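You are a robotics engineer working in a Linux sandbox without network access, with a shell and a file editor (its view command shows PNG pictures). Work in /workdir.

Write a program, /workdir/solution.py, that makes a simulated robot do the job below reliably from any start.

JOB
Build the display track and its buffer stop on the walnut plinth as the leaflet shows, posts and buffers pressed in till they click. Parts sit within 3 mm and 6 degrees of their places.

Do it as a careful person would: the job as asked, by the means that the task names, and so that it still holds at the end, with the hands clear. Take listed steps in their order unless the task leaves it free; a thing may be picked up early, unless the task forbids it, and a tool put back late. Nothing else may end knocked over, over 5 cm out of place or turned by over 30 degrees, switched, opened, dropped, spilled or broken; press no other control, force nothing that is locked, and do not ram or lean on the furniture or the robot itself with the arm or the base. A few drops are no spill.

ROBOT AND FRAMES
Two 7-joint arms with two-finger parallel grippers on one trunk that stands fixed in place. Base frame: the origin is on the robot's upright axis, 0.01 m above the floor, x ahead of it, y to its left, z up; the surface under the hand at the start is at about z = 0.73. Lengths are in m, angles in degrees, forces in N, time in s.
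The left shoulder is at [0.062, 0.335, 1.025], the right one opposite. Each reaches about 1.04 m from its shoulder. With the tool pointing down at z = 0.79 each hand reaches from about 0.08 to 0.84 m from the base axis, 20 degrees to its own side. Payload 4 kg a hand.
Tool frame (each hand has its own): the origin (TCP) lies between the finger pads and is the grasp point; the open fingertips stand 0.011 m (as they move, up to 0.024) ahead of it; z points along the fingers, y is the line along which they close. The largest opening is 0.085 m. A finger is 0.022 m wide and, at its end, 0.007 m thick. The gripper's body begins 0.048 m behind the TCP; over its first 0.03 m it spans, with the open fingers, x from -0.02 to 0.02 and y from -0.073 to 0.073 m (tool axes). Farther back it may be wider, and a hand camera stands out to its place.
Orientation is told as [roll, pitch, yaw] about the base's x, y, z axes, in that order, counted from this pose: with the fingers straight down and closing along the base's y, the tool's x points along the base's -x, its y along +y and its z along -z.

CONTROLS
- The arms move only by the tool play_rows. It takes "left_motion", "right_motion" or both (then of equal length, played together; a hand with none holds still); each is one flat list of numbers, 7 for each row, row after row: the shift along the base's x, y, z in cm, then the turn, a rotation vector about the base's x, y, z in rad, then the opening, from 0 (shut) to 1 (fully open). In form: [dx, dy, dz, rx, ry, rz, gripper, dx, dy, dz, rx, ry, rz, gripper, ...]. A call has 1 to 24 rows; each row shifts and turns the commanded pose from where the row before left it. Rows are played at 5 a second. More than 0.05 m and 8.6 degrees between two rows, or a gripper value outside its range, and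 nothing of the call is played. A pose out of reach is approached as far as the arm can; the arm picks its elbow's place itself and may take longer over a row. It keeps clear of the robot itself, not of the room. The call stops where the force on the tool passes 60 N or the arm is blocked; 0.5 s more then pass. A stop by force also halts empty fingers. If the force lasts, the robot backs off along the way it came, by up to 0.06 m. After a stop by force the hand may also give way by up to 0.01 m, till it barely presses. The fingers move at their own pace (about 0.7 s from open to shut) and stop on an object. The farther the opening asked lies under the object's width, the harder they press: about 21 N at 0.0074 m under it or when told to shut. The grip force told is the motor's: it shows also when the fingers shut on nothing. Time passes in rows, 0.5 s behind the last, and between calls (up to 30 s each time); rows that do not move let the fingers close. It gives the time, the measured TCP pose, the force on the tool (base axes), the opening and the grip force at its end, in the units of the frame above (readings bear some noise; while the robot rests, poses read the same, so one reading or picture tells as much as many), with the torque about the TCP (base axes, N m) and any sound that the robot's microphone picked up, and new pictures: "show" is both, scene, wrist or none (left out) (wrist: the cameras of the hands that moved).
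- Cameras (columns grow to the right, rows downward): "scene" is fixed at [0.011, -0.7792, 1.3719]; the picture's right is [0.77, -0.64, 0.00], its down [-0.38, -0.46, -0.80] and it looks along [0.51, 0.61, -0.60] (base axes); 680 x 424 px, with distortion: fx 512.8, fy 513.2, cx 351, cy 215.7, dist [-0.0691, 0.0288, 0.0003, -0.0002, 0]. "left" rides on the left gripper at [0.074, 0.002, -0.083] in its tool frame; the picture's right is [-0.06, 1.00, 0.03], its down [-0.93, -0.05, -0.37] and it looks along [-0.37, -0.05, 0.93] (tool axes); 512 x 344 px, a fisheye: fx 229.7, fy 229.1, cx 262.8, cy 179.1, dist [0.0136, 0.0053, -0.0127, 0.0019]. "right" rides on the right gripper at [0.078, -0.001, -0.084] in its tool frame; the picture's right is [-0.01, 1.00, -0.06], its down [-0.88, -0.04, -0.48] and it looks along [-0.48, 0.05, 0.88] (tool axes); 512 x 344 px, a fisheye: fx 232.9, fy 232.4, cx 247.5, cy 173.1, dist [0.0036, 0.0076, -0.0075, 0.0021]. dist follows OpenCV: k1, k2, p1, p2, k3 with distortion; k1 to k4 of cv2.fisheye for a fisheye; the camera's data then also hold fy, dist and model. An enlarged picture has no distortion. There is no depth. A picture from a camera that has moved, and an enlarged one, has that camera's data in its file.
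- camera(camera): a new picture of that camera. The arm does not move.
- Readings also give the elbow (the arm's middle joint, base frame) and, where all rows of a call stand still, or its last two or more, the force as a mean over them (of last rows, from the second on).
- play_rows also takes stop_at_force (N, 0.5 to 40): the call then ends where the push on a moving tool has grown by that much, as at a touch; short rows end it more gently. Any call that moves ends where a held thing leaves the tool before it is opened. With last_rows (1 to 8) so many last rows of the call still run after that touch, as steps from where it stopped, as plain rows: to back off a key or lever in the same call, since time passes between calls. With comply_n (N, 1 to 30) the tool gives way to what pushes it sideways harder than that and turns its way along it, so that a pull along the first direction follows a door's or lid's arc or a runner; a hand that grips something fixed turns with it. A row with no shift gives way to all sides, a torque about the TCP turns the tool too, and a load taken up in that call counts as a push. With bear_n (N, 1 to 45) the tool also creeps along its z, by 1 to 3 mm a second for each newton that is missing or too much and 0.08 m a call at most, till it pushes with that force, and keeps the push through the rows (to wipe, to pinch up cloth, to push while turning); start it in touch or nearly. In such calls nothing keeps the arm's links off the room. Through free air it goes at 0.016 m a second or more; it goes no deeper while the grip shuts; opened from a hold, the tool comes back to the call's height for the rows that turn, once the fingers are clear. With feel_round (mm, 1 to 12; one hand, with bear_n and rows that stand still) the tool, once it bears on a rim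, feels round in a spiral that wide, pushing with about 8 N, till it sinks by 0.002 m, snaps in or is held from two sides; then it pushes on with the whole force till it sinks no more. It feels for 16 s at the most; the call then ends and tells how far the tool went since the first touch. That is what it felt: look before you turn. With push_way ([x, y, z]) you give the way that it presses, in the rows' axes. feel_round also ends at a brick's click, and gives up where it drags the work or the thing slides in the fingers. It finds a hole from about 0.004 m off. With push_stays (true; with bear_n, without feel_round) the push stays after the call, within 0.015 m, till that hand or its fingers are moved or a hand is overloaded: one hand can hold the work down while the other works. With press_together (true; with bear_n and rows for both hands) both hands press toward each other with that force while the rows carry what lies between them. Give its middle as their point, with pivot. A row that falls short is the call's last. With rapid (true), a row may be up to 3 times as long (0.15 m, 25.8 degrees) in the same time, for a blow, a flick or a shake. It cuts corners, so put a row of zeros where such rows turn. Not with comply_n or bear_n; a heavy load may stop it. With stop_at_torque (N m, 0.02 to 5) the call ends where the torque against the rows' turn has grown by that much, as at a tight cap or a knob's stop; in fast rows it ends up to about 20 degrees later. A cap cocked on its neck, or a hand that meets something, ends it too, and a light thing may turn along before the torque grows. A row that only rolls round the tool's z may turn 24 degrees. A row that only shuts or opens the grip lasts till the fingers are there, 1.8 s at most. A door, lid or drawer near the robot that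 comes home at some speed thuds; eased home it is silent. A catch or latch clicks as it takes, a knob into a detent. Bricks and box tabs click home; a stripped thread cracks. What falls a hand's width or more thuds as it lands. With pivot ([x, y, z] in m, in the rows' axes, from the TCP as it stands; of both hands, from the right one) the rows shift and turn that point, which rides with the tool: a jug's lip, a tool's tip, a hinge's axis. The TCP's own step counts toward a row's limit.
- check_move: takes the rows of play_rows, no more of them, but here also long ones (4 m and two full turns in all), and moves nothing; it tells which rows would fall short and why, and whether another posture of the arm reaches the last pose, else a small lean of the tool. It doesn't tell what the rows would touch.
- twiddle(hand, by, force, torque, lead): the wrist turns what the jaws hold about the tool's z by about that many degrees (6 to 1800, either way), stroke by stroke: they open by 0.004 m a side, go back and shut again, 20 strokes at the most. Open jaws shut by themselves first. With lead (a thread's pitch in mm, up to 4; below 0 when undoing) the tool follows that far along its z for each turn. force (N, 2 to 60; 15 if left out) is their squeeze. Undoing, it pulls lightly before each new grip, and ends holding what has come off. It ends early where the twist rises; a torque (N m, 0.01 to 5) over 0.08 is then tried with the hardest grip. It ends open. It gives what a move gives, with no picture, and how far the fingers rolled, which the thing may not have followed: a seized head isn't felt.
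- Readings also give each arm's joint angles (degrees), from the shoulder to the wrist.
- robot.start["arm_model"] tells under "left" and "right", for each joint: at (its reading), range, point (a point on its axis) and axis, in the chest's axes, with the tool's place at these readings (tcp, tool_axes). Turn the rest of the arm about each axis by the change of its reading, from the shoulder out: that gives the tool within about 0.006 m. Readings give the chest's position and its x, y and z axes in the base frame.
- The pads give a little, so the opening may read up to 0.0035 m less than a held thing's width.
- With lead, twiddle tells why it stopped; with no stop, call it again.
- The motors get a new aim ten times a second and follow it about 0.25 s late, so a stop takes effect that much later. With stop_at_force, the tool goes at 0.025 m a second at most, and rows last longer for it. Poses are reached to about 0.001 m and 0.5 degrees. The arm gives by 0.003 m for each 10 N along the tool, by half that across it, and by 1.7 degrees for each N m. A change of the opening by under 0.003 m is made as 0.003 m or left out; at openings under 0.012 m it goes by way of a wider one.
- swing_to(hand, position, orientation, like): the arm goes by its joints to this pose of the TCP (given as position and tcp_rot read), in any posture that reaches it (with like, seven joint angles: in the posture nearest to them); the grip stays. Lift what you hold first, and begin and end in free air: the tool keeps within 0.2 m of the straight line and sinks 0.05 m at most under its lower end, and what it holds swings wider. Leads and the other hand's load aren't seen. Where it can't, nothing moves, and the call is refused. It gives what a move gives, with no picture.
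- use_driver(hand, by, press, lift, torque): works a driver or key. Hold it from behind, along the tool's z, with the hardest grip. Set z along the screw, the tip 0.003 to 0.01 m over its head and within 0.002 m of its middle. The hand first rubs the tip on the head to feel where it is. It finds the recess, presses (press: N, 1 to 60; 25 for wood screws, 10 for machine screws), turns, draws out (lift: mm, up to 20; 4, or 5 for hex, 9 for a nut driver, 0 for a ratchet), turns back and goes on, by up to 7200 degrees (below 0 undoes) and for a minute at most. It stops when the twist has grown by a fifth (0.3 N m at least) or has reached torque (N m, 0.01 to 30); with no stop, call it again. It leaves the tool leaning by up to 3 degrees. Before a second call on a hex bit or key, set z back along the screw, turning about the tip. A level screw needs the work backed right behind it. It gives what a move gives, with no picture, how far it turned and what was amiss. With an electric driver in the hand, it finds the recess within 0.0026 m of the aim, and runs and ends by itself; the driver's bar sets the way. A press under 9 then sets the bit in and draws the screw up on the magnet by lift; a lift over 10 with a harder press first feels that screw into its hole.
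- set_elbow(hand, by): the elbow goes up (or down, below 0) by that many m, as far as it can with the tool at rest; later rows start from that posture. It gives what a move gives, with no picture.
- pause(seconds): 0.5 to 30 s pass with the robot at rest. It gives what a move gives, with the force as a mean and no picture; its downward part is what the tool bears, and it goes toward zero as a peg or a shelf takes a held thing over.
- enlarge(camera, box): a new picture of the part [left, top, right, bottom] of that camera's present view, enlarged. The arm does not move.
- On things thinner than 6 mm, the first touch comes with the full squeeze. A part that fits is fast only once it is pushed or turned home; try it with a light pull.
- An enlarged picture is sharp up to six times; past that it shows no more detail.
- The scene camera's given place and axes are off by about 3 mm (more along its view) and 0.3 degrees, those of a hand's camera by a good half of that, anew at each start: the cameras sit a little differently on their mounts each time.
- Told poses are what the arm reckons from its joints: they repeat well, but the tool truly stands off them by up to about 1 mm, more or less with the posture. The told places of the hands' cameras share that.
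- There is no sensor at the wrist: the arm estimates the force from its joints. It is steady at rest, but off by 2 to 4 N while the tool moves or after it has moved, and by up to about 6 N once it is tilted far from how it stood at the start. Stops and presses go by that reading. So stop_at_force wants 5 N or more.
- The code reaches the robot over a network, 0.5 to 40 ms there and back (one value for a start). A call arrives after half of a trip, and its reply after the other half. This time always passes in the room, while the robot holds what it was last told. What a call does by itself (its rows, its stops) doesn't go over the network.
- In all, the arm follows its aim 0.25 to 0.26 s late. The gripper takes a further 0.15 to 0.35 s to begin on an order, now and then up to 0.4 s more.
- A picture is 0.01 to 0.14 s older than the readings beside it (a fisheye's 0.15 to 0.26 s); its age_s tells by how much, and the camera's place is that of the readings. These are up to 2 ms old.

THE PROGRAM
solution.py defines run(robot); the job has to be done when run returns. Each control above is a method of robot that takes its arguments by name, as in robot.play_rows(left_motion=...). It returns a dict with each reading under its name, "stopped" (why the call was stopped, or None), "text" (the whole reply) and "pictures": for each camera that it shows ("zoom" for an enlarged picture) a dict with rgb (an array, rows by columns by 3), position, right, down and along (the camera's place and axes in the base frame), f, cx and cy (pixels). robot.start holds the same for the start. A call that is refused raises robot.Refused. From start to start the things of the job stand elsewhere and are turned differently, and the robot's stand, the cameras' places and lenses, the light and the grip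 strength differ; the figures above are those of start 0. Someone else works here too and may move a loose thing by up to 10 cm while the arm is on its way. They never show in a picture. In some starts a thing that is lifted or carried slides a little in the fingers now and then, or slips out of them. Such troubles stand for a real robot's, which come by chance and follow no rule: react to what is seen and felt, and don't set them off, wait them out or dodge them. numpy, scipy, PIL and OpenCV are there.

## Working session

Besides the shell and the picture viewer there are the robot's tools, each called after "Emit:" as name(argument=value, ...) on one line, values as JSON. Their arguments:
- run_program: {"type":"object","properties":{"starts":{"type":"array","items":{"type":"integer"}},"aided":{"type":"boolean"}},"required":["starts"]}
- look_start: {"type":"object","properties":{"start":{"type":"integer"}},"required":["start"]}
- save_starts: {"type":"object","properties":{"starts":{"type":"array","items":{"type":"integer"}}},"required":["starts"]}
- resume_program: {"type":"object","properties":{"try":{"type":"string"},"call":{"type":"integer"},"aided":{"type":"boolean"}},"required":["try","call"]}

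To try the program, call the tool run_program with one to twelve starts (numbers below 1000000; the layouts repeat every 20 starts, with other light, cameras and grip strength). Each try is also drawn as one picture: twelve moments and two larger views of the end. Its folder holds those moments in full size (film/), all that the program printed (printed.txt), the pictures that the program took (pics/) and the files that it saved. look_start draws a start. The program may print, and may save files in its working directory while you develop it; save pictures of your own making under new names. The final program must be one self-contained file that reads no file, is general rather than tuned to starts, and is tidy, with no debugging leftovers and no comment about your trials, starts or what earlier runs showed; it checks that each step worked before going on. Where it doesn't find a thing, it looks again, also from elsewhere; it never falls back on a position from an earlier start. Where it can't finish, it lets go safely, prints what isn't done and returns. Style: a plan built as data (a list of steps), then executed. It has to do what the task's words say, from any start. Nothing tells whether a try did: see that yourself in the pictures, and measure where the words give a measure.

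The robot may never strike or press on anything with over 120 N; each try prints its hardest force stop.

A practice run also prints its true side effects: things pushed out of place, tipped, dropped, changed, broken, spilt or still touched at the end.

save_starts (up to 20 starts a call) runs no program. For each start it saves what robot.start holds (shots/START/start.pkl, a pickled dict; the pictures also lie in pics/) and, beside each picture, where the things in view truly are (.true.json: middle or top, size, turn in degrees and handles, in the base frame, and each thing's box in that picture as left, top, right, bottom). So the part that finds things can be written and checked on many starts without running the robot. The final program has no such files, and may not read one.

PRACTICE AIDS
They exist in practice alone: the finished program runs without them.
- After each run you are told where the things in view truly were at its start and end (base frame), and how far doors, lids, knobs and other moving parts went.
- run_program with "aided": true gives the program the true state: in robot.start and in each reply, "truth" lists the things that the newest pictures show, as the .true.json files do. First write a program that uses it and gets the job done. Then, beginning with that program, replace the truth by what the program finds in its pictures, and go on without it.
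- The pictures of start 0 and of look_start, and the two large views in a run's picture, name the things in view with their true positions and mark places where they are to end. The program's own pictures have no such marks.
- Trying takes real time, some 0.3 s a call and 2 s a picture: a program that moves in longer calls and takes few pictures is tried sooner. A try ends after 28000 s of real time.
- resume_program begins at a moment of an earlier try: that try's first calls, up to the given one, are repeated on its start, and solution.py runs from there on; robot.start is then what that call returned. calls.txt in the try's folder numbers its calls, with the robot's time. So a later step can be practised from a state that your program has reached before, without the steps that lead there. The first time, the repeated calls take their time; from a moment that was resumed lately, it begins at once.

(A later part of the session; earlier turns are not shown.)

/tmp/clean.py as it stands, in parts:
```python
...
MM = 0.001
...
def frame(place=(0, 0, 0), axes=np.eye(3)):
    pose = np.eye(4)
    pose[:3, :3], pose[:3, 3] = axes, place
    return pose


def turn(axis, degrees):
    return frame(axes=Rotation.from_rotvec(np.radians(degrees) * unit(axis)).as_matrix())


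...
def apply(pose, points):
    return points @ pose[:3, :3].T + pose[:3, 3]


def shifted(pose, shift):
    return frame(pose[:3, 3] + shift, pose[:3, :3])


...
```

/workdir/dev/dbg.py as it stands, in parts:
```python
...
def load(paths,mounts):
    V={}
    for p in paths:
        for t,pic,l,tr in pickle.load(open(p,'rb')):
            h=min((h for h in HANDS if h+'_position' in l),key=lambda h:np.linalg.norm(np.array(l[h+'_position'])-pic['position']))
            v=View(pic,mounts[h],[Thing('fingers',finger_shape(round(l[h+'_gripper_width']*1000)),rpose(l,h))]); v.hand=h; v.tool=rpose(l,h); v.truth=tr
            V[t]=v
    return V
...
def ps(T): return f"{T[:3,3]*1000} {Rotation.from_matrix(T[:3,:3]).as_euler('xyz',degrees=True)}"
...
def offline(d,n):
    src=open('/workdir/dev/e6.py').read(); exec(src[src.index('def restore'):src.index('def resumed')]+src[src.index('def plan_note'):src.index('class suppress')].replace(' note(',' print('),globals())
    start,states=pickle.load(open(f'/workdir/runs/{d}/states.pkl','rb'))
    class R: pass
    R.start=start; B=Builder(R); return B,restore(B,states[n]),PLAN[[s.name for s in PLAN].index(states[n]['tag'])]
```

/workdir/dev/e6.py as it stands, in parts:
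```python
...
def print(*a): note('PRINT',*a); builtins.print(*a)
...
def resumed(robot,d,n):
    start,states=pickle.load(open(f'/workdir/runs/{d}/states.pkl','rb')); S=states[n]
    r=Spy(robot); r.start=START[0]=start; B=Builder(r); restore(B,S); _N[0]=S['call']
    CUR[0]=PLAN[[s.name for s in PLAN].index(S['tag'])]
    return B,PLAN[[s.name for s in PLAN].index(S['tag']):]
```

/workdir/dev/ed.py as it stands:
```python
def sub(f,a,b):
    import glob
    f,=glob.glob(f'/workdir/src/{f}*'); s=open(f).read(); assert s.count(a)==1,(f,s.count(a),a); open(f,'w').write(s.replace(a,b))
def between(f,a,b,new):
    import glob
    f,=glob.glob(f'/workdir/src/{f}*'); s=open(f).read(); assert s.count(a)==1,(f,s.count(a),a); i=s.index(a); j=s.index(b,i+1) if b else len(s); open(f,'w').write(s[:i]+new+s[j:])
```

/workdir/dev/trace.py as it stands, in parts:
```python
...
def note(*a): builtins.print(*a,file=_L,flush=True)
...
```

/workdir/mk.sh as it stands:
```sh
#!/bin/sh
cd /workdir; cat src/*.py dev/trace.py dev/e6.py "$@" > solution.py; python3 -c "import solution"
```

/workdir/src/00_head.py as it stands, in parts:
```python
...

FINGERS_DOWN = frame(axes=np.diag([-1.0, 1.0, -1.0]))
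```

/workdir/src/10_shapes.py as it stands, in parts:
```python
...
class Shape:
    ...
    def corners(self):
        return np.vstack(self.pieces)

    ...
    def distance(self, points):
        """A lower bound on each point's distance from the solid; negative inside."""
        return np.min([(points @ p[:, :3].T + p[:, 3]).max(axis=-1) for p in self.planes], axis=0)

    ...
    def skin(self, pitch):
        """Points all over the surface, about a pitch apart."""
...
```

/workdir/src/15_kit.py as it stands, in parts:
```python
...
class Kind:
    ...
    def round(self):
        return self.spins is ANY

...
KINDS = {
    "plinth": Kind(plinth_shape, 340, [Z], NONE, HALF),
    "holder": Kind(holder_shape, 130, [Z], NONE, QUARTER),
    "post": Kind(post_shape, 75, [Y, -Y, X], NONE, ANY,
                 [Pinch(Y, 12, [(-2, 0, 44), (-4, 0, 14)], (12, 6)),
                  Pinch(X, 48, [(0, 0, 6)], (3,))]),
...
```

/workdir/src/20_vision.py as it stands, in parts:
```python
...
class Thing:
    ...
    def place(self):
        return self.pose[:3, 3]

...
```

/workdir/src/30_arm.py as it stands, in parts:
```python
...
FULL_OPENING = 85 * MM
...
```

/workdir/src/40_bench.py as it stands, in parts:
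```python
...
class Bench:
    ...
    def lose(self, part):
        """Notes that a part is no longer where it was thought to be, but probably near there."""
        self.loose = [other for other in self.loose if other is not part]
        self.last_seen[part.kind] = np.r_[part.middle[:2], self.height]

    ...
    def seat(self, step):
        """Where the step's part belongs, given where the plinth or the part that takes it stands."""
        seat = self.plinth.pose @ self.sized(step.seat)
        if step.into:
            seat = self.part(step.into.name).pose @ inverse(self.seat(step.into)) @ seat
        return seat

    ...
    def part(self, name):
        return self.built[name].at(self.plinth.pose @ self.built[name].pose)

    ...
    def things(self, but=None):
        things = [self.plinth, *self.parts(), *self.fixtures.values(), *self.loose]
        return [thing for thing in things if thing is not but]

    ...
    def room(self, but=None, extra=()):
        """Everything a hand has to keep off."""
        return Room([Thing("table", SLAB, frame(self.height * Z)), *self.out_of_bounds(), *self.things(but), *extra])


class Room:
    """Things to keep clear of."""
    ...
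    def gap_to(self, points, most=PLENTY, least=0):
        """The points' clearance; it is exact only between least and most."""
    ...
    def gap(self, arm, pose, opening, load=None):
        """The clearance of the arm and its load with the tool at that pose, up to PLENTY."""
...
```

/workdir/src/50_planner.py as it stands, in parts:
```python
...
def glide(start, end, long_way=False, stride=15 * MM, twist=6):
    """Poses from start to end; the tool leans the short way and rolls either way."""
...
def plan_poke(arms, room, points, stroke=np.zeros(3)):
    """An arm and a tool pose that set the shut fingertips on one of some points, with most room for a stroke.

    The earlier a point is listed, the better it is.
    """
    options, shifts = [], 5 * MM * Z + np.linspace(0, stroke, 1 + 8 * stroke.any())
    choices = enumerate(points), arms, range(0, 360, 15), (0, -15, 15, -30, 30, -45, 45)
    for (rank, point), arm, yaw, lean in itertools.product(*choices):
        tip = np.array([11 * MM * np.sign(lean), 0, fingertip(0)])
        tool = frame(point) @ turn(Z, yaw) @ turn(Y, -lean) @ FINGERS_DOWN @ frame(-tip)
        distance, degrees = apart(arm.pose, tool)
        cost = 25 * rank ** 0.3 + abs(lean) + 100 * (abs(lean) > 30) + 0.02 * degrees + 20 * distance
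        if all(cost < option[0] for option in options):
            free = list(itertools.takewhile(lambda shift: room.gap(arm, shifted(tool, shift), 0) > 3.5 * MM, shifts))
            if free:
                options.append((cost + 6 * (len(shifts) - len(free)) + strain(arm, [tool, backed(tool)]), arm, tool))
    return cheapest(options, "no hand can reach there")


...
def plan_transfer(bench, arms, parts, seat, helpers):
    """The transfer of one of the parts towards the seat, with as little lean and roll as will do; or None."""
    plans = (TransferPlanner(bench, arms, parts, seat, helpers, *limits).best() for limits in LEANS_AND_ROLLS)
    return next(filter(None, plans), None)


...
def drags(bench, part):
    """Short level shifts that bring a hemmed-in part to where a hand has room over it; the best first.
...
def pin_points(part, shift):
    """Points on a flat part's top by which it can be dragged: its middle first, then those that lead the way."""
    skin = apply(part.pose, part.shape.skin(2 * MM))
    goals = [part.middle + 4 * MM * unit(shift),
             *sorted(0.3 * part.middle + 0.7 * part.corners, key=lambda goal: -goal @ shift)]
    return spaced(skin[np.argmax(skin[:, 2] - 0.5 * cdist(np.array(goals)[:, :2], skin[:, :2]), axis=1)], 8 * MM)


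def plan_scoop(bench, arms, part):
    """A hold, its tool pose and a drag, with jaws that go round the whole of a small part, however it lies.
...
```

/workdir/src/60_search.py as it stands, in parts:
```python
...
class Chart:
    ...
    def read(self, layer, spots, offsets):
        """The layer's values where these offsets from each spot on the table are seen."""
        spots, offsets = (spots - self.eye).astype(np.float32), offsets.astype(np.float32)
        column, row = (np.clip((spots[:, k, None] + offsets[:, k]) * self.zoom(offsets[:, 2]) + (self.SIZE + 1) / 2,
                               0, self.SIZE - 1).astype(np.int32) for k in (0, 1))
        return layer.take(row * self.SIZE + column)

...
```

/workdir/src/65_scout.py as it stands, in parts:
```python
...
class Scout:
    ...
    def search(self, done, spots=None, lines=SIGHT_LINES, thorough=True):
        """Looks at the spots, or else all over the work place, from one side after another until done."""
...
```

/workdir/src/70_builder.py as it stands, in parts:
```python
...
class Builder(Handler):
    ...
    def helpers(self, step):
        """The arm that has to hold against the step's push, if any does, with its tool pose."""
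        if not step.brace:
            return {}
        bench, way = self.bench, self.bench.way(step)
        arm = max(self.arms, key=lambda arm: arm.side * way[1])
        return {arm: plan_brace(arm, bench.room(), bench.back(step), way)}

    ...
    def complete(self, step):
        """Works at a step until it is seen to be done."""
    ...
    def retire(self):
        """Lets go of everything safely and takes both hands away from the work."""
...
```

```bash
cd /workdir && cat > /tmp/e.py <<'X'
exec(open('/workdir/dev/ed.py').read())
sub('00','''FINGERS_DOWN = frame(axes''','''def spaced(points, gap):
    """The points in their order, without those that lie within the gap of an earlier one."""
    chosen = []
    for point in points:
        if all(np.linalg.norm(point - other) > gap for other in chosen):
            chosen.append(point)
    return chosen


FINGERS_DOWN = frame(axes''')
sub('50','25 * rank ** 0.3 + abs(lean) + 100 * (abs(lean) > 30) + 0.02 * degrees + 20 * distance','20 * np.sqrt(rank) + abs(lean) + 100 * (abs(lean) > 30) + 0.02 * degrees + 20 * distance')
X
python3 /tmp/e.py; cat > /tmp/t211.py <<'X'
exec(open('dev/dbg.py').read())
B,b,step=offline('075_start171',6)
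s=[p for p in b.loose if p.kind=='sleeper'][0]
L=b.fixtures['leaflet']
s.pose=frame((.708,.139,s.place[2]))@turn(Z,176)
shift=drags(b,s)[0]; pts=pin_points(s,shift); print(shift*1000,np.array(pts)*1000)
t0=time.time(); arm,tool=plan_poke(B.arms,b.room(),pts,shift); print(time.time()-t0,arm.hand,ps(tool),apply(tool,np.array([0,0,.024]))*1000,[round(b.room().gap(arm,shifted(tool,5*MM*Z+k*shift),0)*1000,1) for k in np.linspace(0,1,9)])
X
python3 /tmp/t211.py
```

```text
[-66.19  22.79   0.  ] [[704.29 140.21 758.06]
 [665.59 149.23 758.06]
 [664.67 136.09 758.06]
 [678.36 148.7  758.06]
 [677.43 135.42 758.06]
 [732.95 143.45 758.06]
 [732.08 131.12 758.06]
 [751.33 141.91 758.06]
 [750.41 128.77 758.06]]
1.0309345722198486 left [665.59 149.23 782.1 ] [-180.    0.  -90.] [665.59 149.23 758.1 ] [np.float64(5.0), np.float64(5.0), np.float64(5.0), np.float64(5.0), np.float64(9.2), np.float64(11.3), np.float64(19.8), 20.0, 20.0]
```

```bash
cd /workdir && cat > dev/t_hem.py <<'X'
exec(open('dev/dbg.py').read())
import os
rng=np.random.default_rng(int(sys.argv[1])); T0=time.time(); stats=Counter()
runs=[d for d in sorted(os.listdir('runs')) if d[:3] in('075','077','078') and int(d.split('start')[1])>=171]
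fails=[]
while time.time()-T0<float(sys.argv[2]):
    d=runs[rng.integers(len(runs))]
    states=pickle.load(open(f'runs/{d}/states.pkl','rb'))[1]
    kind=rng.choice(sys.argv[3].split(','))
    ns=[n for n,S in enumerate(states) if S['tag'].startswith(kind) and any(e[0]==kind for e in S['loose'])]
    if not ns: continue
    n=ns[rng.integers(len(ns))]; B,b,step=offline(d,n)
    ps_=[p for p in b.loose if p.kind==kind]; k=rng.integers(len(ps_)); part=ps_[k]
    if part.corners[:,2].min()>b.height+3*MM: continue
    fix=Room([t for t in b.things(but=part)]); P0=part.pose
    for _ in range(30):
        a=rng.uniform(0,2*np.pi); part.pose=shifted(P0,rng.uniform(.03,.1)*np.array([np.cos(a),np.sin(a),0]))
        g=fix.gap_to(apply(part.pose,part.shape.skin(4*MM)))
        if MM<g<15*MM and b.table.distance(part.corners*(1,1,0)+(b.height-.01)*Z).max()<-3*MM: break
    else: continue
    near=min(fix.things,key=lambda t:t.distance(apply(part.pose,part.shape.skin(4*MM))).min()).kind
    try:
        if KINDS[kind].round: sh=plan_scoop(b,B.arms,part)[2]; ok=np.linalg.norm(sh)>6*MM; why=f'short {sh*1000}'
        else:
            sh=drags(b,part)[0]; arm,tool=plan_poke(B.arms,b.room(),pin_points(part,sh),sh); room=b.room(but=part)
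            way=list(itertools.takewhile(lambda p:room.gap(arm,p,0)>-2*MM,glide(tool,shifted(tool,sh),stride=4*MM)))
            ok=len(way)>=min(3,np.linalg.norm(sh)/4/MM); why=f'short {len(way)} {sh*1000}'
    except Setback as e: ok=False; why=str(e)
    if ok: stats[kind,'drag']+=1; continue
    try: helpers=B.helpers(step)
    except Setback: continue
    if plan_transfer(b,B.arms,[part],b.seat(step),helpers): stats[kind,'take']+=1; continue
    stats[kind,'FAIL']+=1; print(len(fails),d,n,kind,near,round(g*1000,1),ps(part.pose),why,flush=True); fails.append((d,n,kind,k,part.pose))
    pickle.dump(fails,open(f'/tmp/fails{sys.argv[1]}.pkl','wb'))
print(sorted((str(k[0]),k[1],v) for k,v in stats.items()))
X
timeout 570 python3 dev/t_hem.py 1 480 sleeper,beam,rail
```

```text
0 077_start182 5 sleeper leaflet 2.3 [750.46 369.84 756.27] [-0.89 -0.49 13.9 ] no hand can reach there
[('beam', 'drag', 170), ('rail', 'drag', 50), ('sleeper', 'FAIL', 1), ('sleeper', 'drag', 185)]
```

```bash
cd /workdir && timeout 575 python3 dev/t_hem.py 2 480 buffer,lantern
```

```text
0 077_start175 13 buffer leaflet 8.4 [ 846.19 -245.59  737.17] [  0.   -79.44   0.25] the buffer is wedged
1 077_start180 13 lantern leaflet 1.5 [ 773.53 -336.56  739.13] [  0.3    0.26 179.99] the lantern is wedged
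2 077_start182 17 lantern leaflet 3.2 [839.02 -38.83 757.39] [   0.15   -0.02 -180.  ] the lantern is wedged
[('buffer', 'FAIL', 1), ('buffer', 'drag', 44), ('buffer', 'take', 1), ('lantern', 'FAIL', 2), ('lantern', 'drag', 41), ('lantern', 'take', 6)]
```

```bash
cd /workdir && ./mk.sh && echo built
```

```text
built
```

Emit:
run_program(starts=[211,212])

```text
start 211: the program ran to its end; ended at 769 s after 543 calls; force stops 0; side effects: none; picture: runs/087_start211/film.png
truly, at the start (base frame, m): walnut track plinth middle [0.51, -0.052, 0.751], turned -100.0 degrees; oak sleeper middle [0.472, 0.272, 0.749], turned -97.0 degrees; oak sleeper middle [0.421, 0.357, 0.749], turned 147.0 degrees; oak sleeper middle [0.518, 0.39, 0.749], turned -146.0 degrees; oak sleeper middle [0.589, 0.175, 0.749], turned -134.0 degrees; oak sleeper middle [0.723, 0.185, 0.749], turned 85.0 degrees; oak sleeper middle [0.741, 0.351, 0.749], turned -105.0 degrees; black rail middle [0.313, -0.068, 0.75], turned 76.0 degrees; black rail middle [0.404, -0.016, 0.756], turned -101.0 degrees; red stop beam middle [0.318, -0.381, 0.748], turned 46.0 degrees; brass stop lantern middle [0.424, -0.44, 0.76], turned -155.0 degrees; buffer stop post middle [0.446, -0.294, 0.788], turned 86.0 degrees; buffer stop post middle [0.506, -0.299, 0.788], turned 86.0 degrees; black buffer middle [0.33, -0.224, 0.749], turned 115.0 degrees; black buffer middle [0.392, -0.258, 0.749], turned -46.0 degrees; buffer parts holder middle [0.474, -0.327, 0.749], turned -94.0 degrees
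truly, at the end (base frame, m): walnut track plinth middle [0.509, -0.053, 0.751], turned -100.0 degrees; oak sleeper middle [0.519, 0.003, 0.765], turned -100.0 degrees; oak sleeper middle [0.535, 0.096, 0.765], turned -100.0 degrees; oak sleeper middle [0.527, 0.05, 0.765], turned -100.0 degrees; oak sleeper middle [0.502, -0.091, 0.765], turned -100.0 degrees; oak sleeper middle [0.494, -0.138, 0.765], turned 80.0 degrees; oak sleeper middle [0.511, -0.044, 0.765], turned -100.0 degrees; black rail middle [0.553, -0.029, 0.777], turned 80.0 degrees; black rail middle [0.476, -0.016, 0.777], turned -100.0 degrees; red stop beam middle [0.486, -0.184, 0.825], turned 170.0 degrees; brass stop lantern middle [0.486, -0.184, 0.847], turned 135.0 degrees; buffer stop post middle [0.429, -0.185, 0.792], turned -100.0 degrees; buffer stop post middle [0.54, -0.204, 0.792], turned -100.0 degrees; black buffer middle [0.457, -0.166, 0.825], turned -9.0 degrees; black buffer middle [0.52, -0.178, 0.825], turned 170.0 degrees; black pin cap middle [0.472, 0.518, 0.748], turned -109.0 degrees

start 212: the program ran to its end; ended at 1012 s after 714 calls; force stops 0; side effects: none; picture: runs/087_start212/film.png
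truly, at the start (base frame, m): walnut track plinth middle [0.528, -0.056, 0.755], turned -98.0 degrees; oak sleeper middle [0.5, 0.198, 0.753], turned -11.0 degrees; oak sleeper middle [0.522, 0.467, 0.753], turned -1.0 degrees; oak sleeper middle [0.444, 0.353, 0.753], turned -118.0 degrees; oak sleeper middle [0.424, -0.353, 0.753], turned 104.0 degrees; oak sleeper middle [0.443, 0.444, 0.753], turned -153.0 degrees; oak sleeper middle [0.716, 0.396, 0.753], turned -42.0 degrees; black rail middle [0.391, 0.01, 0.76], turned -92.0 degrees; black rail middle [0.427, 0.009, 0.76], turned -92.0 degrees; red stop beam middle [0.744, 0.279, 0.752], turned -37.0 degrees; brass stop lantern middle [0.443, -0.294, 0.763], turned 99.0 degrees; buffer stop post middle [0.556, -0.282, 0.788], turned 85.0 degrees; buffer stop post middle [0.609, -0.286, 0.788], turned 85.0 degrees; black buffer middle [0.715, -0.322, 0.753], turned 3.0 degrees; black buffer middle [0.654, -0.293, 0.753], turned -74.0 degrees; display track leaflet middle [0.736, -0.015, 0.873], turned -92.0 degrees
truly, at the end (base frame, m): walnut track plinth middle [0.528, -0.052, 0.755], turned -98.0 degrees; oak sleeper middle [0.524, -0.085, 0.767], turned -97.0 degrees; oak sleeper middle [0.546, 0.081, 0.767], turned 82.0 degrees; oak sleeper middle [0.529, -0.044, 0.767], turned -97.0 degrees; oak sleeper middle [0.535, -0.002, 0.767], turned 83.0 degrees; oak sleeper middle [0.54, 0.039, 0.767], turned -98.0 degrees; oak sleeper middle [0.518, -0.127, 0.767], turned 83.0 degrees; black rail middle [0.566, -0.029, 0.778], turned -98.0 degrees; black rail middle [0.498, -0.02, 0.778], turned -98.0 degrees; red stop beam middle [0.513, -0.168, 0.821], turned 173.0 degrees; brass stop lantern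 middle [0.513, -0.167, 0.84], turned 17.0 degrees; buffer stop post middle [0.561, -0.184, 0.792], turned -98.0 degrees; buffer stop post middle [0.463, -0.171, 0.792], turned -98.0 degrees; black buffer middle [0.542, -0.161, 0.82], turned -6.0 degrees; black buffer middle [0.486, -0.153, 0.82], turned -7.0 degrees; black pin cap middle [0.427, 0.532, 0.753], turned -107.0 degrees
beam: the fingers did not get hold of the part
```

```bash
cd /workdir && grep -n "STEP" runs/087_start211/trace.txt | head -8; cat > /tmp/res.py <<'X'
def run(robot):
    B,steps=resumed(robot,'087_start211',[s['tag'] for s in pickle.load(open('/workdir/runs/087_start211/states.pkl','rb'))[1]].index('sleeper 6'))
    try:
        for a in B.arms:
            a.reading=robot.start; a.aim=a.pose; a.jaws=min(a.width,FULL_OPENING)
        for p in list(B.bench.loose):
            if p.kind=='sleeper': B.bench.lose(p)
        for s in steps[:1]: B.complete(s)
        B.retire()
    except Exception as e: note(traceback.format_exc()); print("CRASH",repr(e)[:200])
X
./mk.sh /tmp/res.py && echo ok
```

```text
67:STEP sleeper 1 call 78 state 0 cpu 27 rss 314 missing {}
94:STEP sleeper 2 call 98 state 1 cpu 32 rss 314 missing {}
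120:STEP sleeper 3 call 117 state 2 cpu 38 rss 314 missing {}
146:STEP sleeper 4 call 136 state 3 cpu 42 rss 314 missing {}
175:STEP sleeper 5 call 157 state 4 cpu 46 rss 314 missing {}
201:STEP sleeper 6 call 176 state 5 cpu 49 rss 314 missing {}
227:STEP rail 1 call 195 state 6 cpu 51 rss 314 missing {}
257:STEP rail 2 call 219 state 7 cpu 58 rss 314 missing {}
ok
```

Emit:
resume_program(try="086_start211", call=191)

```text
start 211: the program ran to its end; ended at 359 s after 41 calls; force stops 0; side effects: none; picture: runs/088_start211/film.png
truly, at the start (base frame, m): walnut track plinth middle [0.51, -0.052, 0.751], turned -100.0 degrees; oak sleeper middle [0.472, 0.272, 0.749], turned -97.0 degrees; oak sleeper middle [0.421, 0.357, 0.749], turned 147.0 degrees; oak sleeper middle [0.518, 0.39, 0.749], turned -146.0 degrees; oak sleeper middle [0.589, 0.175, 0.749], turned -134.0 degrees; oak sleeper middle [0.723, 0.185, 0.749], turned 85.0 degrees; oak sleeper middle [0.741, 0.351, 0.749], turned -105.0 degrees; black rail middle [0.313, -0.068, 0.75], turned 76.0 degrees; black rail middle [0.404, -0.016, 0.756], turned -101.0 degrees; red stop beam middle [0.318, -0.381, 0.748], turned 46.0 degrees; brass stop lantern middle [0.424, -0.44, 0.76], turned -155.0 degrees; buffer stop post middle [0.446, -0.294, 0.788], turned 86.0 degrees; buffer stop post middle [0.506, -0.299, 0.788], turned 86.0 degrees; black buffer middle [0.33, -0.224, 0.749], turned 115.0 degrees; black buffer middle [0.392, -0.258, 0.749], turned -46.0 degrees; buffer parts holder middle [0.474, -0.327, 0.749], turned -94.0 degrees
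truly, at the end (base frame, m): walnut track plinth middle [0.51, -0.052, 0.751], turned -100.0 degrees; oak sleeper middle [0.52, 0.003, 0.765], turned -99.0 degrees; oak sleeper middle [0.535, 0.097, 0.765], turned -99.0 degrees; oak sleeper middle [0.527, 0.05, 0.765], turned -100.0 degrees; oak sleeper middle [0.504, -0.09, 0.765], turned -100.0 degrees; oak sleeper middle [0.496, -0.137, 0.765], turned 81.0 degrees; oak sleeper middle [0.512, -0.044, 0.765], turned -99.0 degrees; black rail middle [0.313, -0.068, 0.75], turned 76.0 degrees; black rail middle [0.404, -0.016, 0.756], turned -101.0 degrees; red stop beam middle [0.318, -0.381, 0.748], turned 46.0 degrees; brass stop lantern middle [0.424, -0.44, 0.76], turned -155.0 degrees; buffer stop post middle [0.446, -0.294, 0.788], turned 86.0 degrees; buffer stop post middle [0.506, -0.299, 0.788], turned 86.0 degrees; black buffer middle [0.33, -0.224, 0.749], turned 115.0 degrees; black buffer middle [0.392, -0.258, 0.749], turned -46.0 degrees; black pin cap middle [0.472, 0.518, 0.748], turned -109.0 degrees
```

```bash
cd /workdir && cut -c1-230 runs/088_start211/trace.txt | grep -v "^J " | head -22; ls runs/086_start212; grep -v "play_rows$\|enlarge$\|check_move$\|camera$" runs/086_start212/calls.txt | head; python3 - <<'X'
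import re,glob
# largest forces in dev runs
for f in sorted(glob.glob('/workdir/runs/0[78][0-9]_*/trace.txt')):
    if f.split('/')[-2][:3]<'077': continue
    step=''
    for l in open(f):
        if l.startswith('STEP'): step=l[5:15]
        m=re.search(r'F\[([^\]]*)\]',l)
        if m:
            F=sum(float(x)**2 for x in m.group(1).split())**.5
            if F>48 or 'passed' in l or '60 N' in l: print(f.split('/')[-2],step,round(F),l[:260].rstrip())
X
```

```text
STEP sleeper 6 call 176 state 0 cpu 1 rss 122 missing {'sleeper': 1}
  #178 t284 l n3 d[1.3  0.15 0.2 ]  -> [694.2 215.6 980.2] F[ 0.8 -1.3  1. ] w85.1 g0.1 J7 20.6 E[0.37 0.29 1.31] | 
FOUND state 1
PLAN none ['[760.63 134.97 749.71] [  0.61  -0.49 175.58]']
  #182 t304 l n7 d[0. 0. 0.]  -> [694.3 215.6 980.1] F[ 0.9 -1.4  1.1] w0.0 g67.7 J7 20.6 E[0.37 0.29 1.3 ] | 
  #184 t309 l n19 d[  62.69  -76.8  -170.44]  -> [756.9 138.9 810.7] F[0.7 1.8 0.9] w0.0 g67.2 J7 -82.8 E[0.46 0.31 1.16] | 
  #185 t310 l n2 d[  0.09  -0.1  -11.04]  -> [757.  138.8 799.8] F[ 1.8 -0.9  0.5] w0.0 g67.1 J7 -82.4 E[0.46 0.31 1.16] | 
  #186 t312 l n16 d[  0.   0. -30.] {'stop_at_force': 6} -> [758.  138.6 783.2] F[2.4 1.6 2.3] w0.0 g75.9 J7 -81.8 E[0.46 0.31 1.15] | stopped in row 12 (left hand): FORCE's line, as far along as the tool got
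  #187 t317 l n19 d[-63.34   4.9   -1.5 ] {'stop_at_force': 18} -> [693.4 143.8 783.2] F[ 2.6 -0.2  4.8] w0.0 g85.6 J7 -73.0 E[0.43 0.31 1.22] | 
  #188 t318 l n4 d[ 0.  0. 45.]  -> [693.7 143.6 826.9] F[ 2.5 -0.2 -0.1] w0.0 g66.6 J7 -75.9 E[0.42 0.31 1.25] | 
  #190 t322 l n15 d[ 26.8   -8.29 153.49]  -> [719.9 136.1 980.1] F[ 0.8  0.2 -0.2] w0.0 g67.1 J7 -16.0 E[0.41 0.22 1.24] | 
  #191 t325 l n7 d[0. 0. 0.]  -> [719.8 136.2 980.1] F[ 0.8  0.2 -0.2] w84.8 g0.1 J7 -16.0 E[0.41 0.22 1.24] | 
FOUND state 2
PLAN sleeper at [696.26 140.25 748.95] up [-0.01  0.01  1.  ] left lean 30 c57 -> left lean 30 c60  
  #195 t329 l n6 d[0. 0. 0.]  -> [719.8 136.1 980.1] F[ 0.8  0.3 -0.1] w31.1 g0.1 J7 -16.0 E[0.41 0.22 1.24] | 
  #197 t332 l n8 d[-107.77   10.87 -167.94]  -> [612.7 147.  812.2] F[ 2.8 -2.   0.3] w31.1 g0.3 J7 -26.1 E[0.29 0.18 1.34] | 
  fit1 sleeper 0.80 moved [-0.11  0.52  0.2 ] [ 0.19  0.19 -0.  ]
  #199 t333 l n2 d[  7.6   -0.28 -12.48]  -> [620.2 146.9 798.9] F[ 1.5 -2.8  2.3] w31.1 g0.1 J7 -26.0 E[0.3  0.18 1.33] | 
  #200 t335 l n1 d[ 14.43  -1.4  -25.17] {'stop_at_force': 8} -> [634.7 145.  774.5] F[ 1.7 -2.   0.9] w31.1 g0.0 J7 -26.0 E[0.32 0.17 1.31] | 
  #201 t337 l n5 d[0. 0. 0.]  -> [634.6 145.  774.5] F[ 1.7 -2.1  1. ] w17.1 g95.9 J7 -26.0 E[0.32 0.17 1.31] | 
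  #202 t339 l n6 d[ 0.  0. 45.]  -> [634.4 145.  819.8] F[ 2.  -1.8 -0.5] w17.1 g95.6 J7 -25.0 E[0.3  0.19 1.34] | 
  #204 t344 l n22 d[-198.6  -272.08    0.97]  -> [ 436.1 -126.7  820.3] F[ 1.  -1.6 -0.5] w17.1 g96.1 J7 -57.8 E[0.11 0.03 1.31] | 
calls.txt
film
film.png
pics
printed.txt
solution.py
1 16.3 s swing_to
2 18.8 s swing_to
321 489.9 s swing_to
077_start177 rail 1 cal 2   #220 t330 l n4 d[0. 0. 0.]  -> [430.   51.2 778.8] F[ 1.4  0.6 -0.2] w7.2 g71.5 J7 -5.2 | stopped in row 2 (left hand): the force on the tool passed its limit at 60 N (the readings are from after the stop); the commanded pose is now the measured one
077_start178 post 1 cal 49   #332 t458 r n1 d[-1.48  0.52 -5.42]  -> [543.8   4.4 847.8] F[ -3.3 -10.   48.2] w0.0 g12.8 J7 45.3 |
```

Emit:
resume_program(try="086_start211", call=204)

```text
start 211: the program ran to its end; ended at 403 s after 42 calls; force stops 0; side effects: none; picture: runs/089_start211/film.png
truly, at the start (base frame, m): walnut track plinth middle [0.51, -0.052, 0.751], turned -100.0 degrees; oak sleeper middle [0.472, 0.272, 0.749], turned -97.0 degrees; oak sleeper middle [0.421, 0.357, 0.749], turned 147.0 degrees; oak sleeper middle [0.518, 0.39, 0.749], turned -146.0 degrees; oak sleeper middle [0.589, 0.175, 0.749], turned -134.0 degrees; oak sleeper middle [0.723, 0.185, 0.749], turned 85.0 degrees; oak sleeper middle [0.741, 0.351, 0.749], turned -105.0 degrees; black rail middle [0.313, -0.068, 0.75], turned 76.0 degrees; black rail middle [0.404, -0.016, 0.756], turned -101.0 degrees; red stop beam middle [0.318, -0.381, 0.748], turned 46.0 degrees; brass stop lantern middle [0.424, -0.44, 0.76], turned -155.0 degrees; buffer stop post middle [0.446, -0.294, 0.788], turned 86.0 degrees;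 buffer stop post middle [0.506, -0.299, 0.788], turned 86.0 degrees; black buffer middle [0.33, -0.224, 0.749], turned 115.0 degrees; black buffer middle [0.392, -0.258, 0.749], turned -46.0 degrees; buffer parts holder middle [0.474, -0.327, 0.749], turned -94.0 degrees
truly, at the end (base frame, m): walnut track plinth middle [0.51, -0.052, 0.751], turned -100.0 degrees; oak sleeper middle [0.519, 0.003, 0.765], turned -99.0 degrees; oak sleeper middle [0.535, 0.097, 0.765], turned -99.0 degrees; oak sleeper middle [0.527, 0.05, 0.765], turned -100.0 degrees; oak sleeper middle [0.504, -0.09, 0.765], turned -100.0 degrees; oak sleeper middle [0.496, -0.137, 0.765], turned 80.0 degrees; oak sleeper middle [0.512, -0.044, 0.765], turned -100.0 degrees; black rail middle [0.313, -0.068, 0.75], turned 76.0 degrees; black rail middle [0.404, -0.016, 0.756], turned -101.0 degrees; red stop beam middle [0.318, -0.381, 0.748], turned 46.0 degrees; brass stop lantern middle [0.424, -0.44, 0.76], turned -155.0 degrees; buffer stop post middle [0.446, -0.294, 0.788], turned 86.0 degrees; buffer stop post middle [0.506, -0.299, 0.788], turned 86.0 degrees; black buffer middle [0.33, -0.224, 0.749], turned 115.0 degrees; black buffer middle [0.392, -0.258, 0.749], turned -46.0 degrees; black pin cap middle [0.472, 0.518, 0.748], turned -109.0 degrees
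```

```bash
cd /workdir && cut -c1-230 runs/089_start211/trace.txt | grep -v "^J " | head -16; python3 - <<'X'
L=[l.split() for l in open('/workdir/runs/086_start212/calls.txt')]
s=''
for l in L:
    if l[3]=='enlarge': s+=f' [{l[0]}]'
    elif l[3]=='play_rows': s+='p'
    elif l[3]=='check_move': s+='c'
    else: s+=' '+l[3][:3].upper()
print(s[s.index('[3',600):])
X
```

```text
STEP sleeper 6 call 176 state 0 cpu 1 rss 122 missing {'sleeper': 1}
  #178 t327 l n4 d[-36.18  51.49   0.39]  -> [684.2 186.4 979.8] F[ 2.7 -2.2 -0.7] w84.8 g0.0 J7 -12.0 E[0.36 0.25 1.31] | 
  #179 t328 l n4 d[0. 0. 0.]  -> [684.4 186.3 979.5] F[ 2.7 -2.2 -0.8] w84.8 g0.0 J7 -12.0 E[0.36 0.25 1.31] | 
FOUND state 1
PLAN none ['[708.45 139.1  749.43] [  0.54   0.46 175.81]']
  #183 t350 l n7 d[0. 0. 0.]  -> [683.8 186.2 979.9] F[ 2.8 -0.2 -0.8] w0.0 g58.2 J7 -12.1 E[0.36 0.25 1.31] | 
  #185 t353 l n14 d[ -18.05  -36.57 -173.24]  -> [666.1 150.  806.9] F[ 2.2 -0.8  1.1] w0.0 g58.5 J7 65.5 E[0.41 0.27 1.25] | 
  #186 t354 l n2 d[ -0.35  -0.37 -10.24]  -> [666.  149.9 797.4] F[ 0.2 -0.8  2.5] w0.0 g57.8 J7 65.8 E[0.41 0.27 1.25] | 
  #187 t357 l n16 d[  0.   0. -30.] {'stop_at_force': 6} -> [667.2 149.5 780.9] F[0.9 0.4 1.4] w0.0 g57.8 J7 65.6 E[0.42 0.27 1.24] | stopped in row 14 (left hand): FORCE's line, as far along as the tool got
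  #188 t362 l n21 d[-66.11  23.01  -1.5 ] {'stop_at_force': 18} -> [600.  172.8 780.6] F[ 3.4 -0.7  4.4] w0.0 g57.6 J7 63.2 E[0.39 0.29 1.29] | 
  #189 t363 l n4 d[ 0.  0. 45.]  -> [598.9 173.7 824. ] F[ 0.5 -0.5  0. ] w0.0 g58.0 J7 63.9 E[0.37 0.3  1.31] | 
  #191 t366 l n11 d[ 79.8   -4.39 156.  ]  -> [679.3 168.5 979.4] F[ 1.9 -1.2 -0.9] w0.0 g57.6 J7 15.1 E[0.36 0.27 1.31] | 
  #192 t369 l n7 d[0. 0. 0.]  -> [679.3 168.6 979.6] F[ 1.8 -1.2 -0.9] w85.1 g0.1 J7 15.1 E[0.36 0.27 1.31] | 
FOUND state 2
PLAN sleeper at [642.39 163.13 748.66] up [ 0.   -0.04  1.  ] left lean 2 c12 -> left lean 0 c14  
  #196 t375 l n6 d[0. 0. 0.]  -> [679.3 168.6 979.6] F[ 1.8 -1.3 -1. ] w31.6 g0.2 J7 15.1 E[0.36 0.27 1.31] | 
[304]p [306]cccccccccccccp SWIcp [324]pppppppppppppppppppp [345]cppcpp [352]pppppcppcp [363] [364]pppppcppcp [375]p [377]ppppp [383]pcp [387]ppppppp [395]cpp [399]pcp [403]ppppp [409]cppppcpcpp CAM [421]pcp [425]ppppcp [432]p [434]cppp [439]pcppppppp [449]pppppppppppppppppppppcpcpppppppppppppp [488]pcpppppcpp CAM [500] [501] [502] [503]pcp [507]ppppp [513]cppppcpp CAM [523] [524]cppcp [530]ppppcp [537]p [539]cpp [543]pcppppppp [553]pppppppppppppp [568]pppppppppppppppppppppppppppp [597]ppp [601]cpcppppcpppppppppppppppppppppppppcpcppppppppppppp [651]pcp [655]ppppcp [662]p [664]ppppp [670]ppcp
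```

View /workdir/runs/086_start212/film.png

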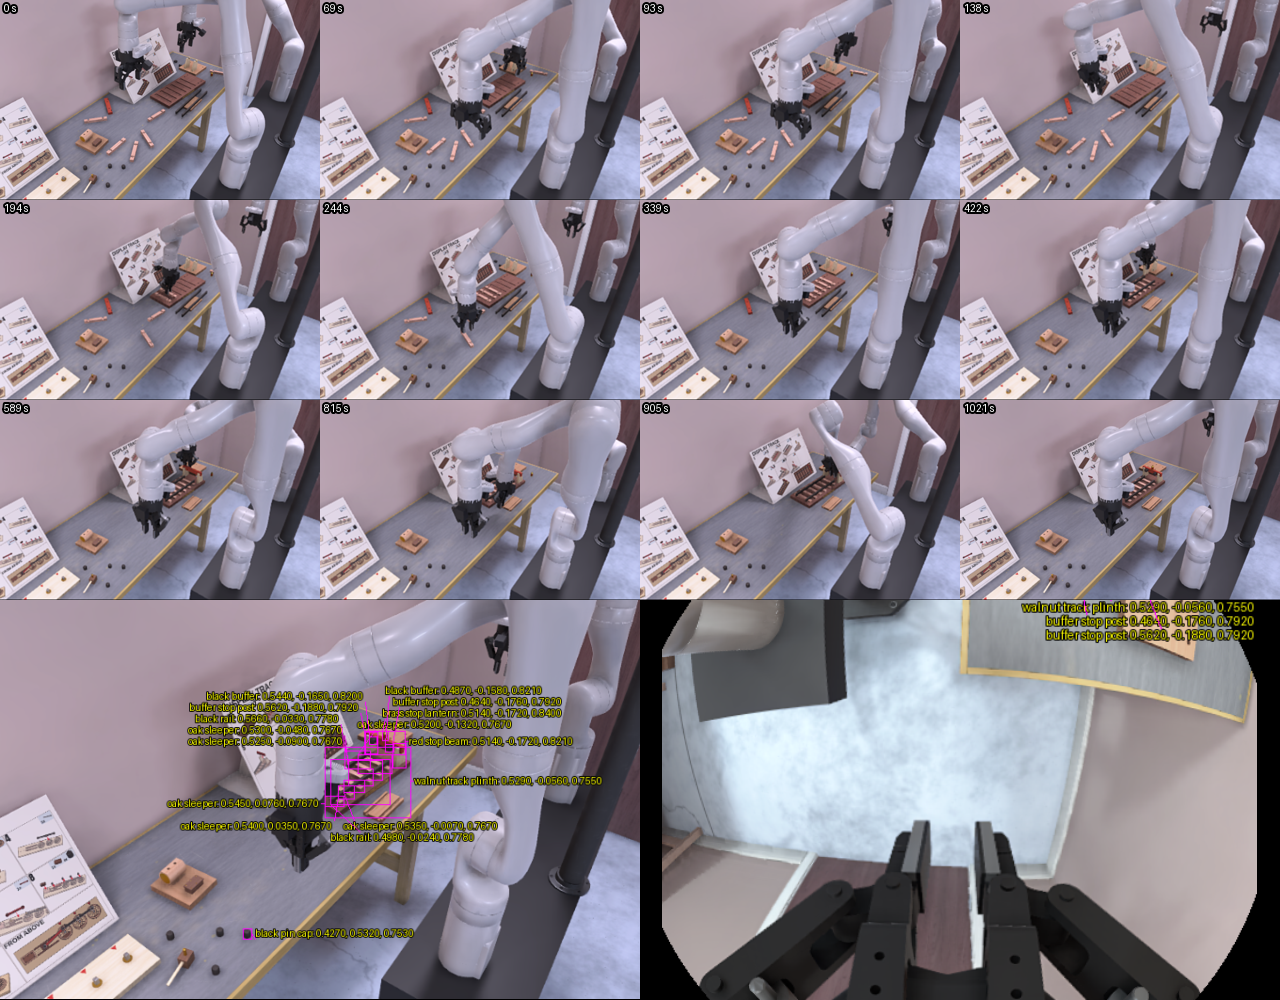

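```bash
cd /workdir && cat > solution.py <<'X'
def run(robot):
    r = robot.play_rows(left_motion=[0,0,0,0,0,0,min(1,robot.start.get("left_gripper_width",0.085)/0.085)])
    print([l for l in r["text"].split("\n") if "stop" in l], [l for l in robot.start["text"].split("\n") if "stop" in l or "position" in l or "contact" in l or "width" in l])
X
```

```text
(no output)
```

Emit:
resume_program(try="086_start212", call=344)

```text
start 212: the program ran to its end; ended at 515 s after 1 calls; force stops 0; side effects: the hand isn't clear of tk post1; picture: runs/090_start212/film.png
truly, at the start (base frame, m): walnut track plinth middle [0.528, -0.056, 0.755], turned -98.0 degrees; oak sleeper middle [0.5, 0.198, 0.753], turned -11.0 degrees; oak sleeper middle [0.522, 0.467, 0.753], turned -1.0 degrees; oak sleeper middle [0.444, 0.353, 0.753], turned -118.0 degrees; oak sleeper middle [0.424, -0.353, 0.753], turned 104.0 degrees; oak sleeper middle [0.443, 0.444, 0.753], turned -153.0 degrees; oak sleeper middle [0.716, 0.396, 0.753], turned -42.0 degrees; black rail middle [0.391, 0.01, 0.76], turned -92.0 degrees; black rail middle [0.427, 0.009, 0.76], turned -92.0 degrees; red stop beam middle [0.744, 0.279, 0.752], turned -37.0 degrees; brass stop lantern middle [0.443, -0.294, 0.763], turned 99.0 degrees; buffer stop post middle [0.556, -0.282, 0.788], turned 85.0 degrees; buffer stop post middle [0.609, -0.286, 0.788], turned 85.0 degrees; black buffer middle [0.715, -0.322, 0.753], turned 3.0 degrees; black buffer middle [0.654, -0.293, 0.753], turned -74.0 degrees; display track leaflet middle [0.736, -0.015, 0.873], turned -92.0 degrees
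truly, at the end (base frame, m): walnut track plinth middle [0.529, -0.056, 0.755], turned -97.0 degrees; oak sleeper middle [0.525, -0.09, 0.767], turned -97.0 degrees; oak sleeper middle [0.545, 0.076, 0.767], turned 83.0 degrees; oak sleeper middle [0.53, -0.048, 0.767], turned -97.0 degrees; oak sleeper middle [0.535, -0.007, 0.767], turned 83.0 degrees; oak sleeper middle [0.54, 0.034, 0.767], turned -97.0 degrees; oak sleeper middle [0.52, -0.132, 0.767], turned 83.0 degrees; black rail middle [0.498, -0.024, 0.778], turned -97.0 degrees; black rail middle [0.566, -0.033, 0.778], turned -97.0 degrees; red stop beam middle [0.744, 0.279, 0.752], turned -37.0 degrees; brass stop lantern middle [0.443, -0.294, 0.763], turned 99.0 degrees; buffer stop post middle [0.464, -0.176, 0.792], turned -97.0 degrees; buffer stop post middle [0.562, -0.188, 0.792], turned -97.0 degrees; black buffer middle [0.715, -0.322, 0.753], turned 3.0 degrees; black buffer middle [0.654, -0.293, 0.753], turned -74.0 degrees; buffer parts holder middle [0.58, -0.311, 0.753], turned -95.0 degrees
[] ['left_position: [0.341, -0.094, 0.9571]', 'left_contact_force: [-1.5, 1.0, -0.7]', 'left_gripper_width: 0.0848', 'right_position: [0.4646, -0.1738, 0.8666]', 'right_contact_force: [-0.1, -0.7, -1.3]', 'right_gripper_width: 0.018', 'chest position: [-0.0001, 0.0002, 1.0249]']
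```

Emit:
resume_program(try="086_start212", call=600)

```text
start 212: the program ran to its end; ended at 915 s after 1 calls; force stops 0; side effects: none; picture: runs/091_start212/film.png
truly, at the start (base frame, m): walnut track plinth middle [0.528, -0.056, 0.755], turned -98.0 degrees; oak sleeper middle [0.5, 0.198, 0.753], turned -11.0 degrees; oak sleeper middle [0.522, 0.467, 0.753], turned -1.0 degrees; oak sleeper middle [0.444, 0.353, 0.753], turned -118.0 degrees; oak sleeper middle [0.424, -0.353, 0.753], turned 104.0 degrees; oak sleeper middle [0.443, 0.444, 0.753], turned -153.0 degrees; oak sleeper middle [0.716, 0.396, 0.753], turned -42.0 degrees; black rail middle [0.391, 0.01, 0.76], turned -92.0 degrees; black rail middle [0.427, 0.009, 0.76], turned -92.0 degrees; red stop beam middle [0.744, 0.279, 0.752], turned -37.0 degrees; brass stop lantern middle [0.443, -0.294, 0.763], turned 99.0 degrees; buffer stop post middle [0.556, -0.282, 0.788], turned 85.0 degrees; buffer stop post middle [0.609, -0.286, 0.788], turned 85.0 degrees; black buffer middle [0.715, -0.322, 0.753], turned 3.0 degrees; black buffer middle [0.654, -0.293, 0.753], turned -74.0 degrees; display track leaflet middle [0.736, -0.015, 0.873], turned -92.0 degrees
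truly, at the end (base frame, m): walnut track plinth middle [0.529, -0.059, 0.755], turned -97.0 degrees; oak sleeper middle [0.525, -0.093, 0.767], turned -97.0 degrees; oak sleeper middle [0.545, 0.074, 0.767], turned 83.0 degrees; oak sleeper middle [0.53, -0.051, 0.767], turned -97.0 degrees; oak sleeper middle [0.535, -0.01, 0.767], turned 83.0 degrees; oak sleeper middle [0.54, 0.032, 0.767], turned -97.0 degrees; oak sleeper middle [0.52, -0.134, 0.767], turned 83.0 degrees; black rail middle [0.498, -0.027, 0.778], turned -97.0 degrees; black rail middle [0.566, -0.036, 0.778], turned -97.0 degrees; red stop beam middle [0.515, -0.176, 0.821], turned 173.0 degrees; brass stop lantern middle [0.443, -0.294, 0.763], turned 99.0 degrees; buffer stop post middle [0.464, -0.179, 0.792], turned -97.0 degrees; buffer stop post middle [0.563, -0.191, 0.792], turned -97.0 degrees; black buffer middle [0.544, -0.169, 0.821], turned 48.0 degrees; black buffer middle [0.488, -0.158, 0.82], turned -7.0 degrees; buffer parts holder middle [0.58, -0.311, 0.753], turned -95.0 degrees
[] ['left_position: [0.4905, -0.1246, 0.8793]', 'left_contact_force: [-0.2, -0.1, -0.1]', 'left_gripper_width: 0.026', 'right_position: [0.4793, -0.2552, 0.8455]', 'right_contact_force: [-1.1, 0.6, 0.0]', 'right_gripper_width: 0.0', 'chest position: [-0.0001, 0.0002, 1.0249]']
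```

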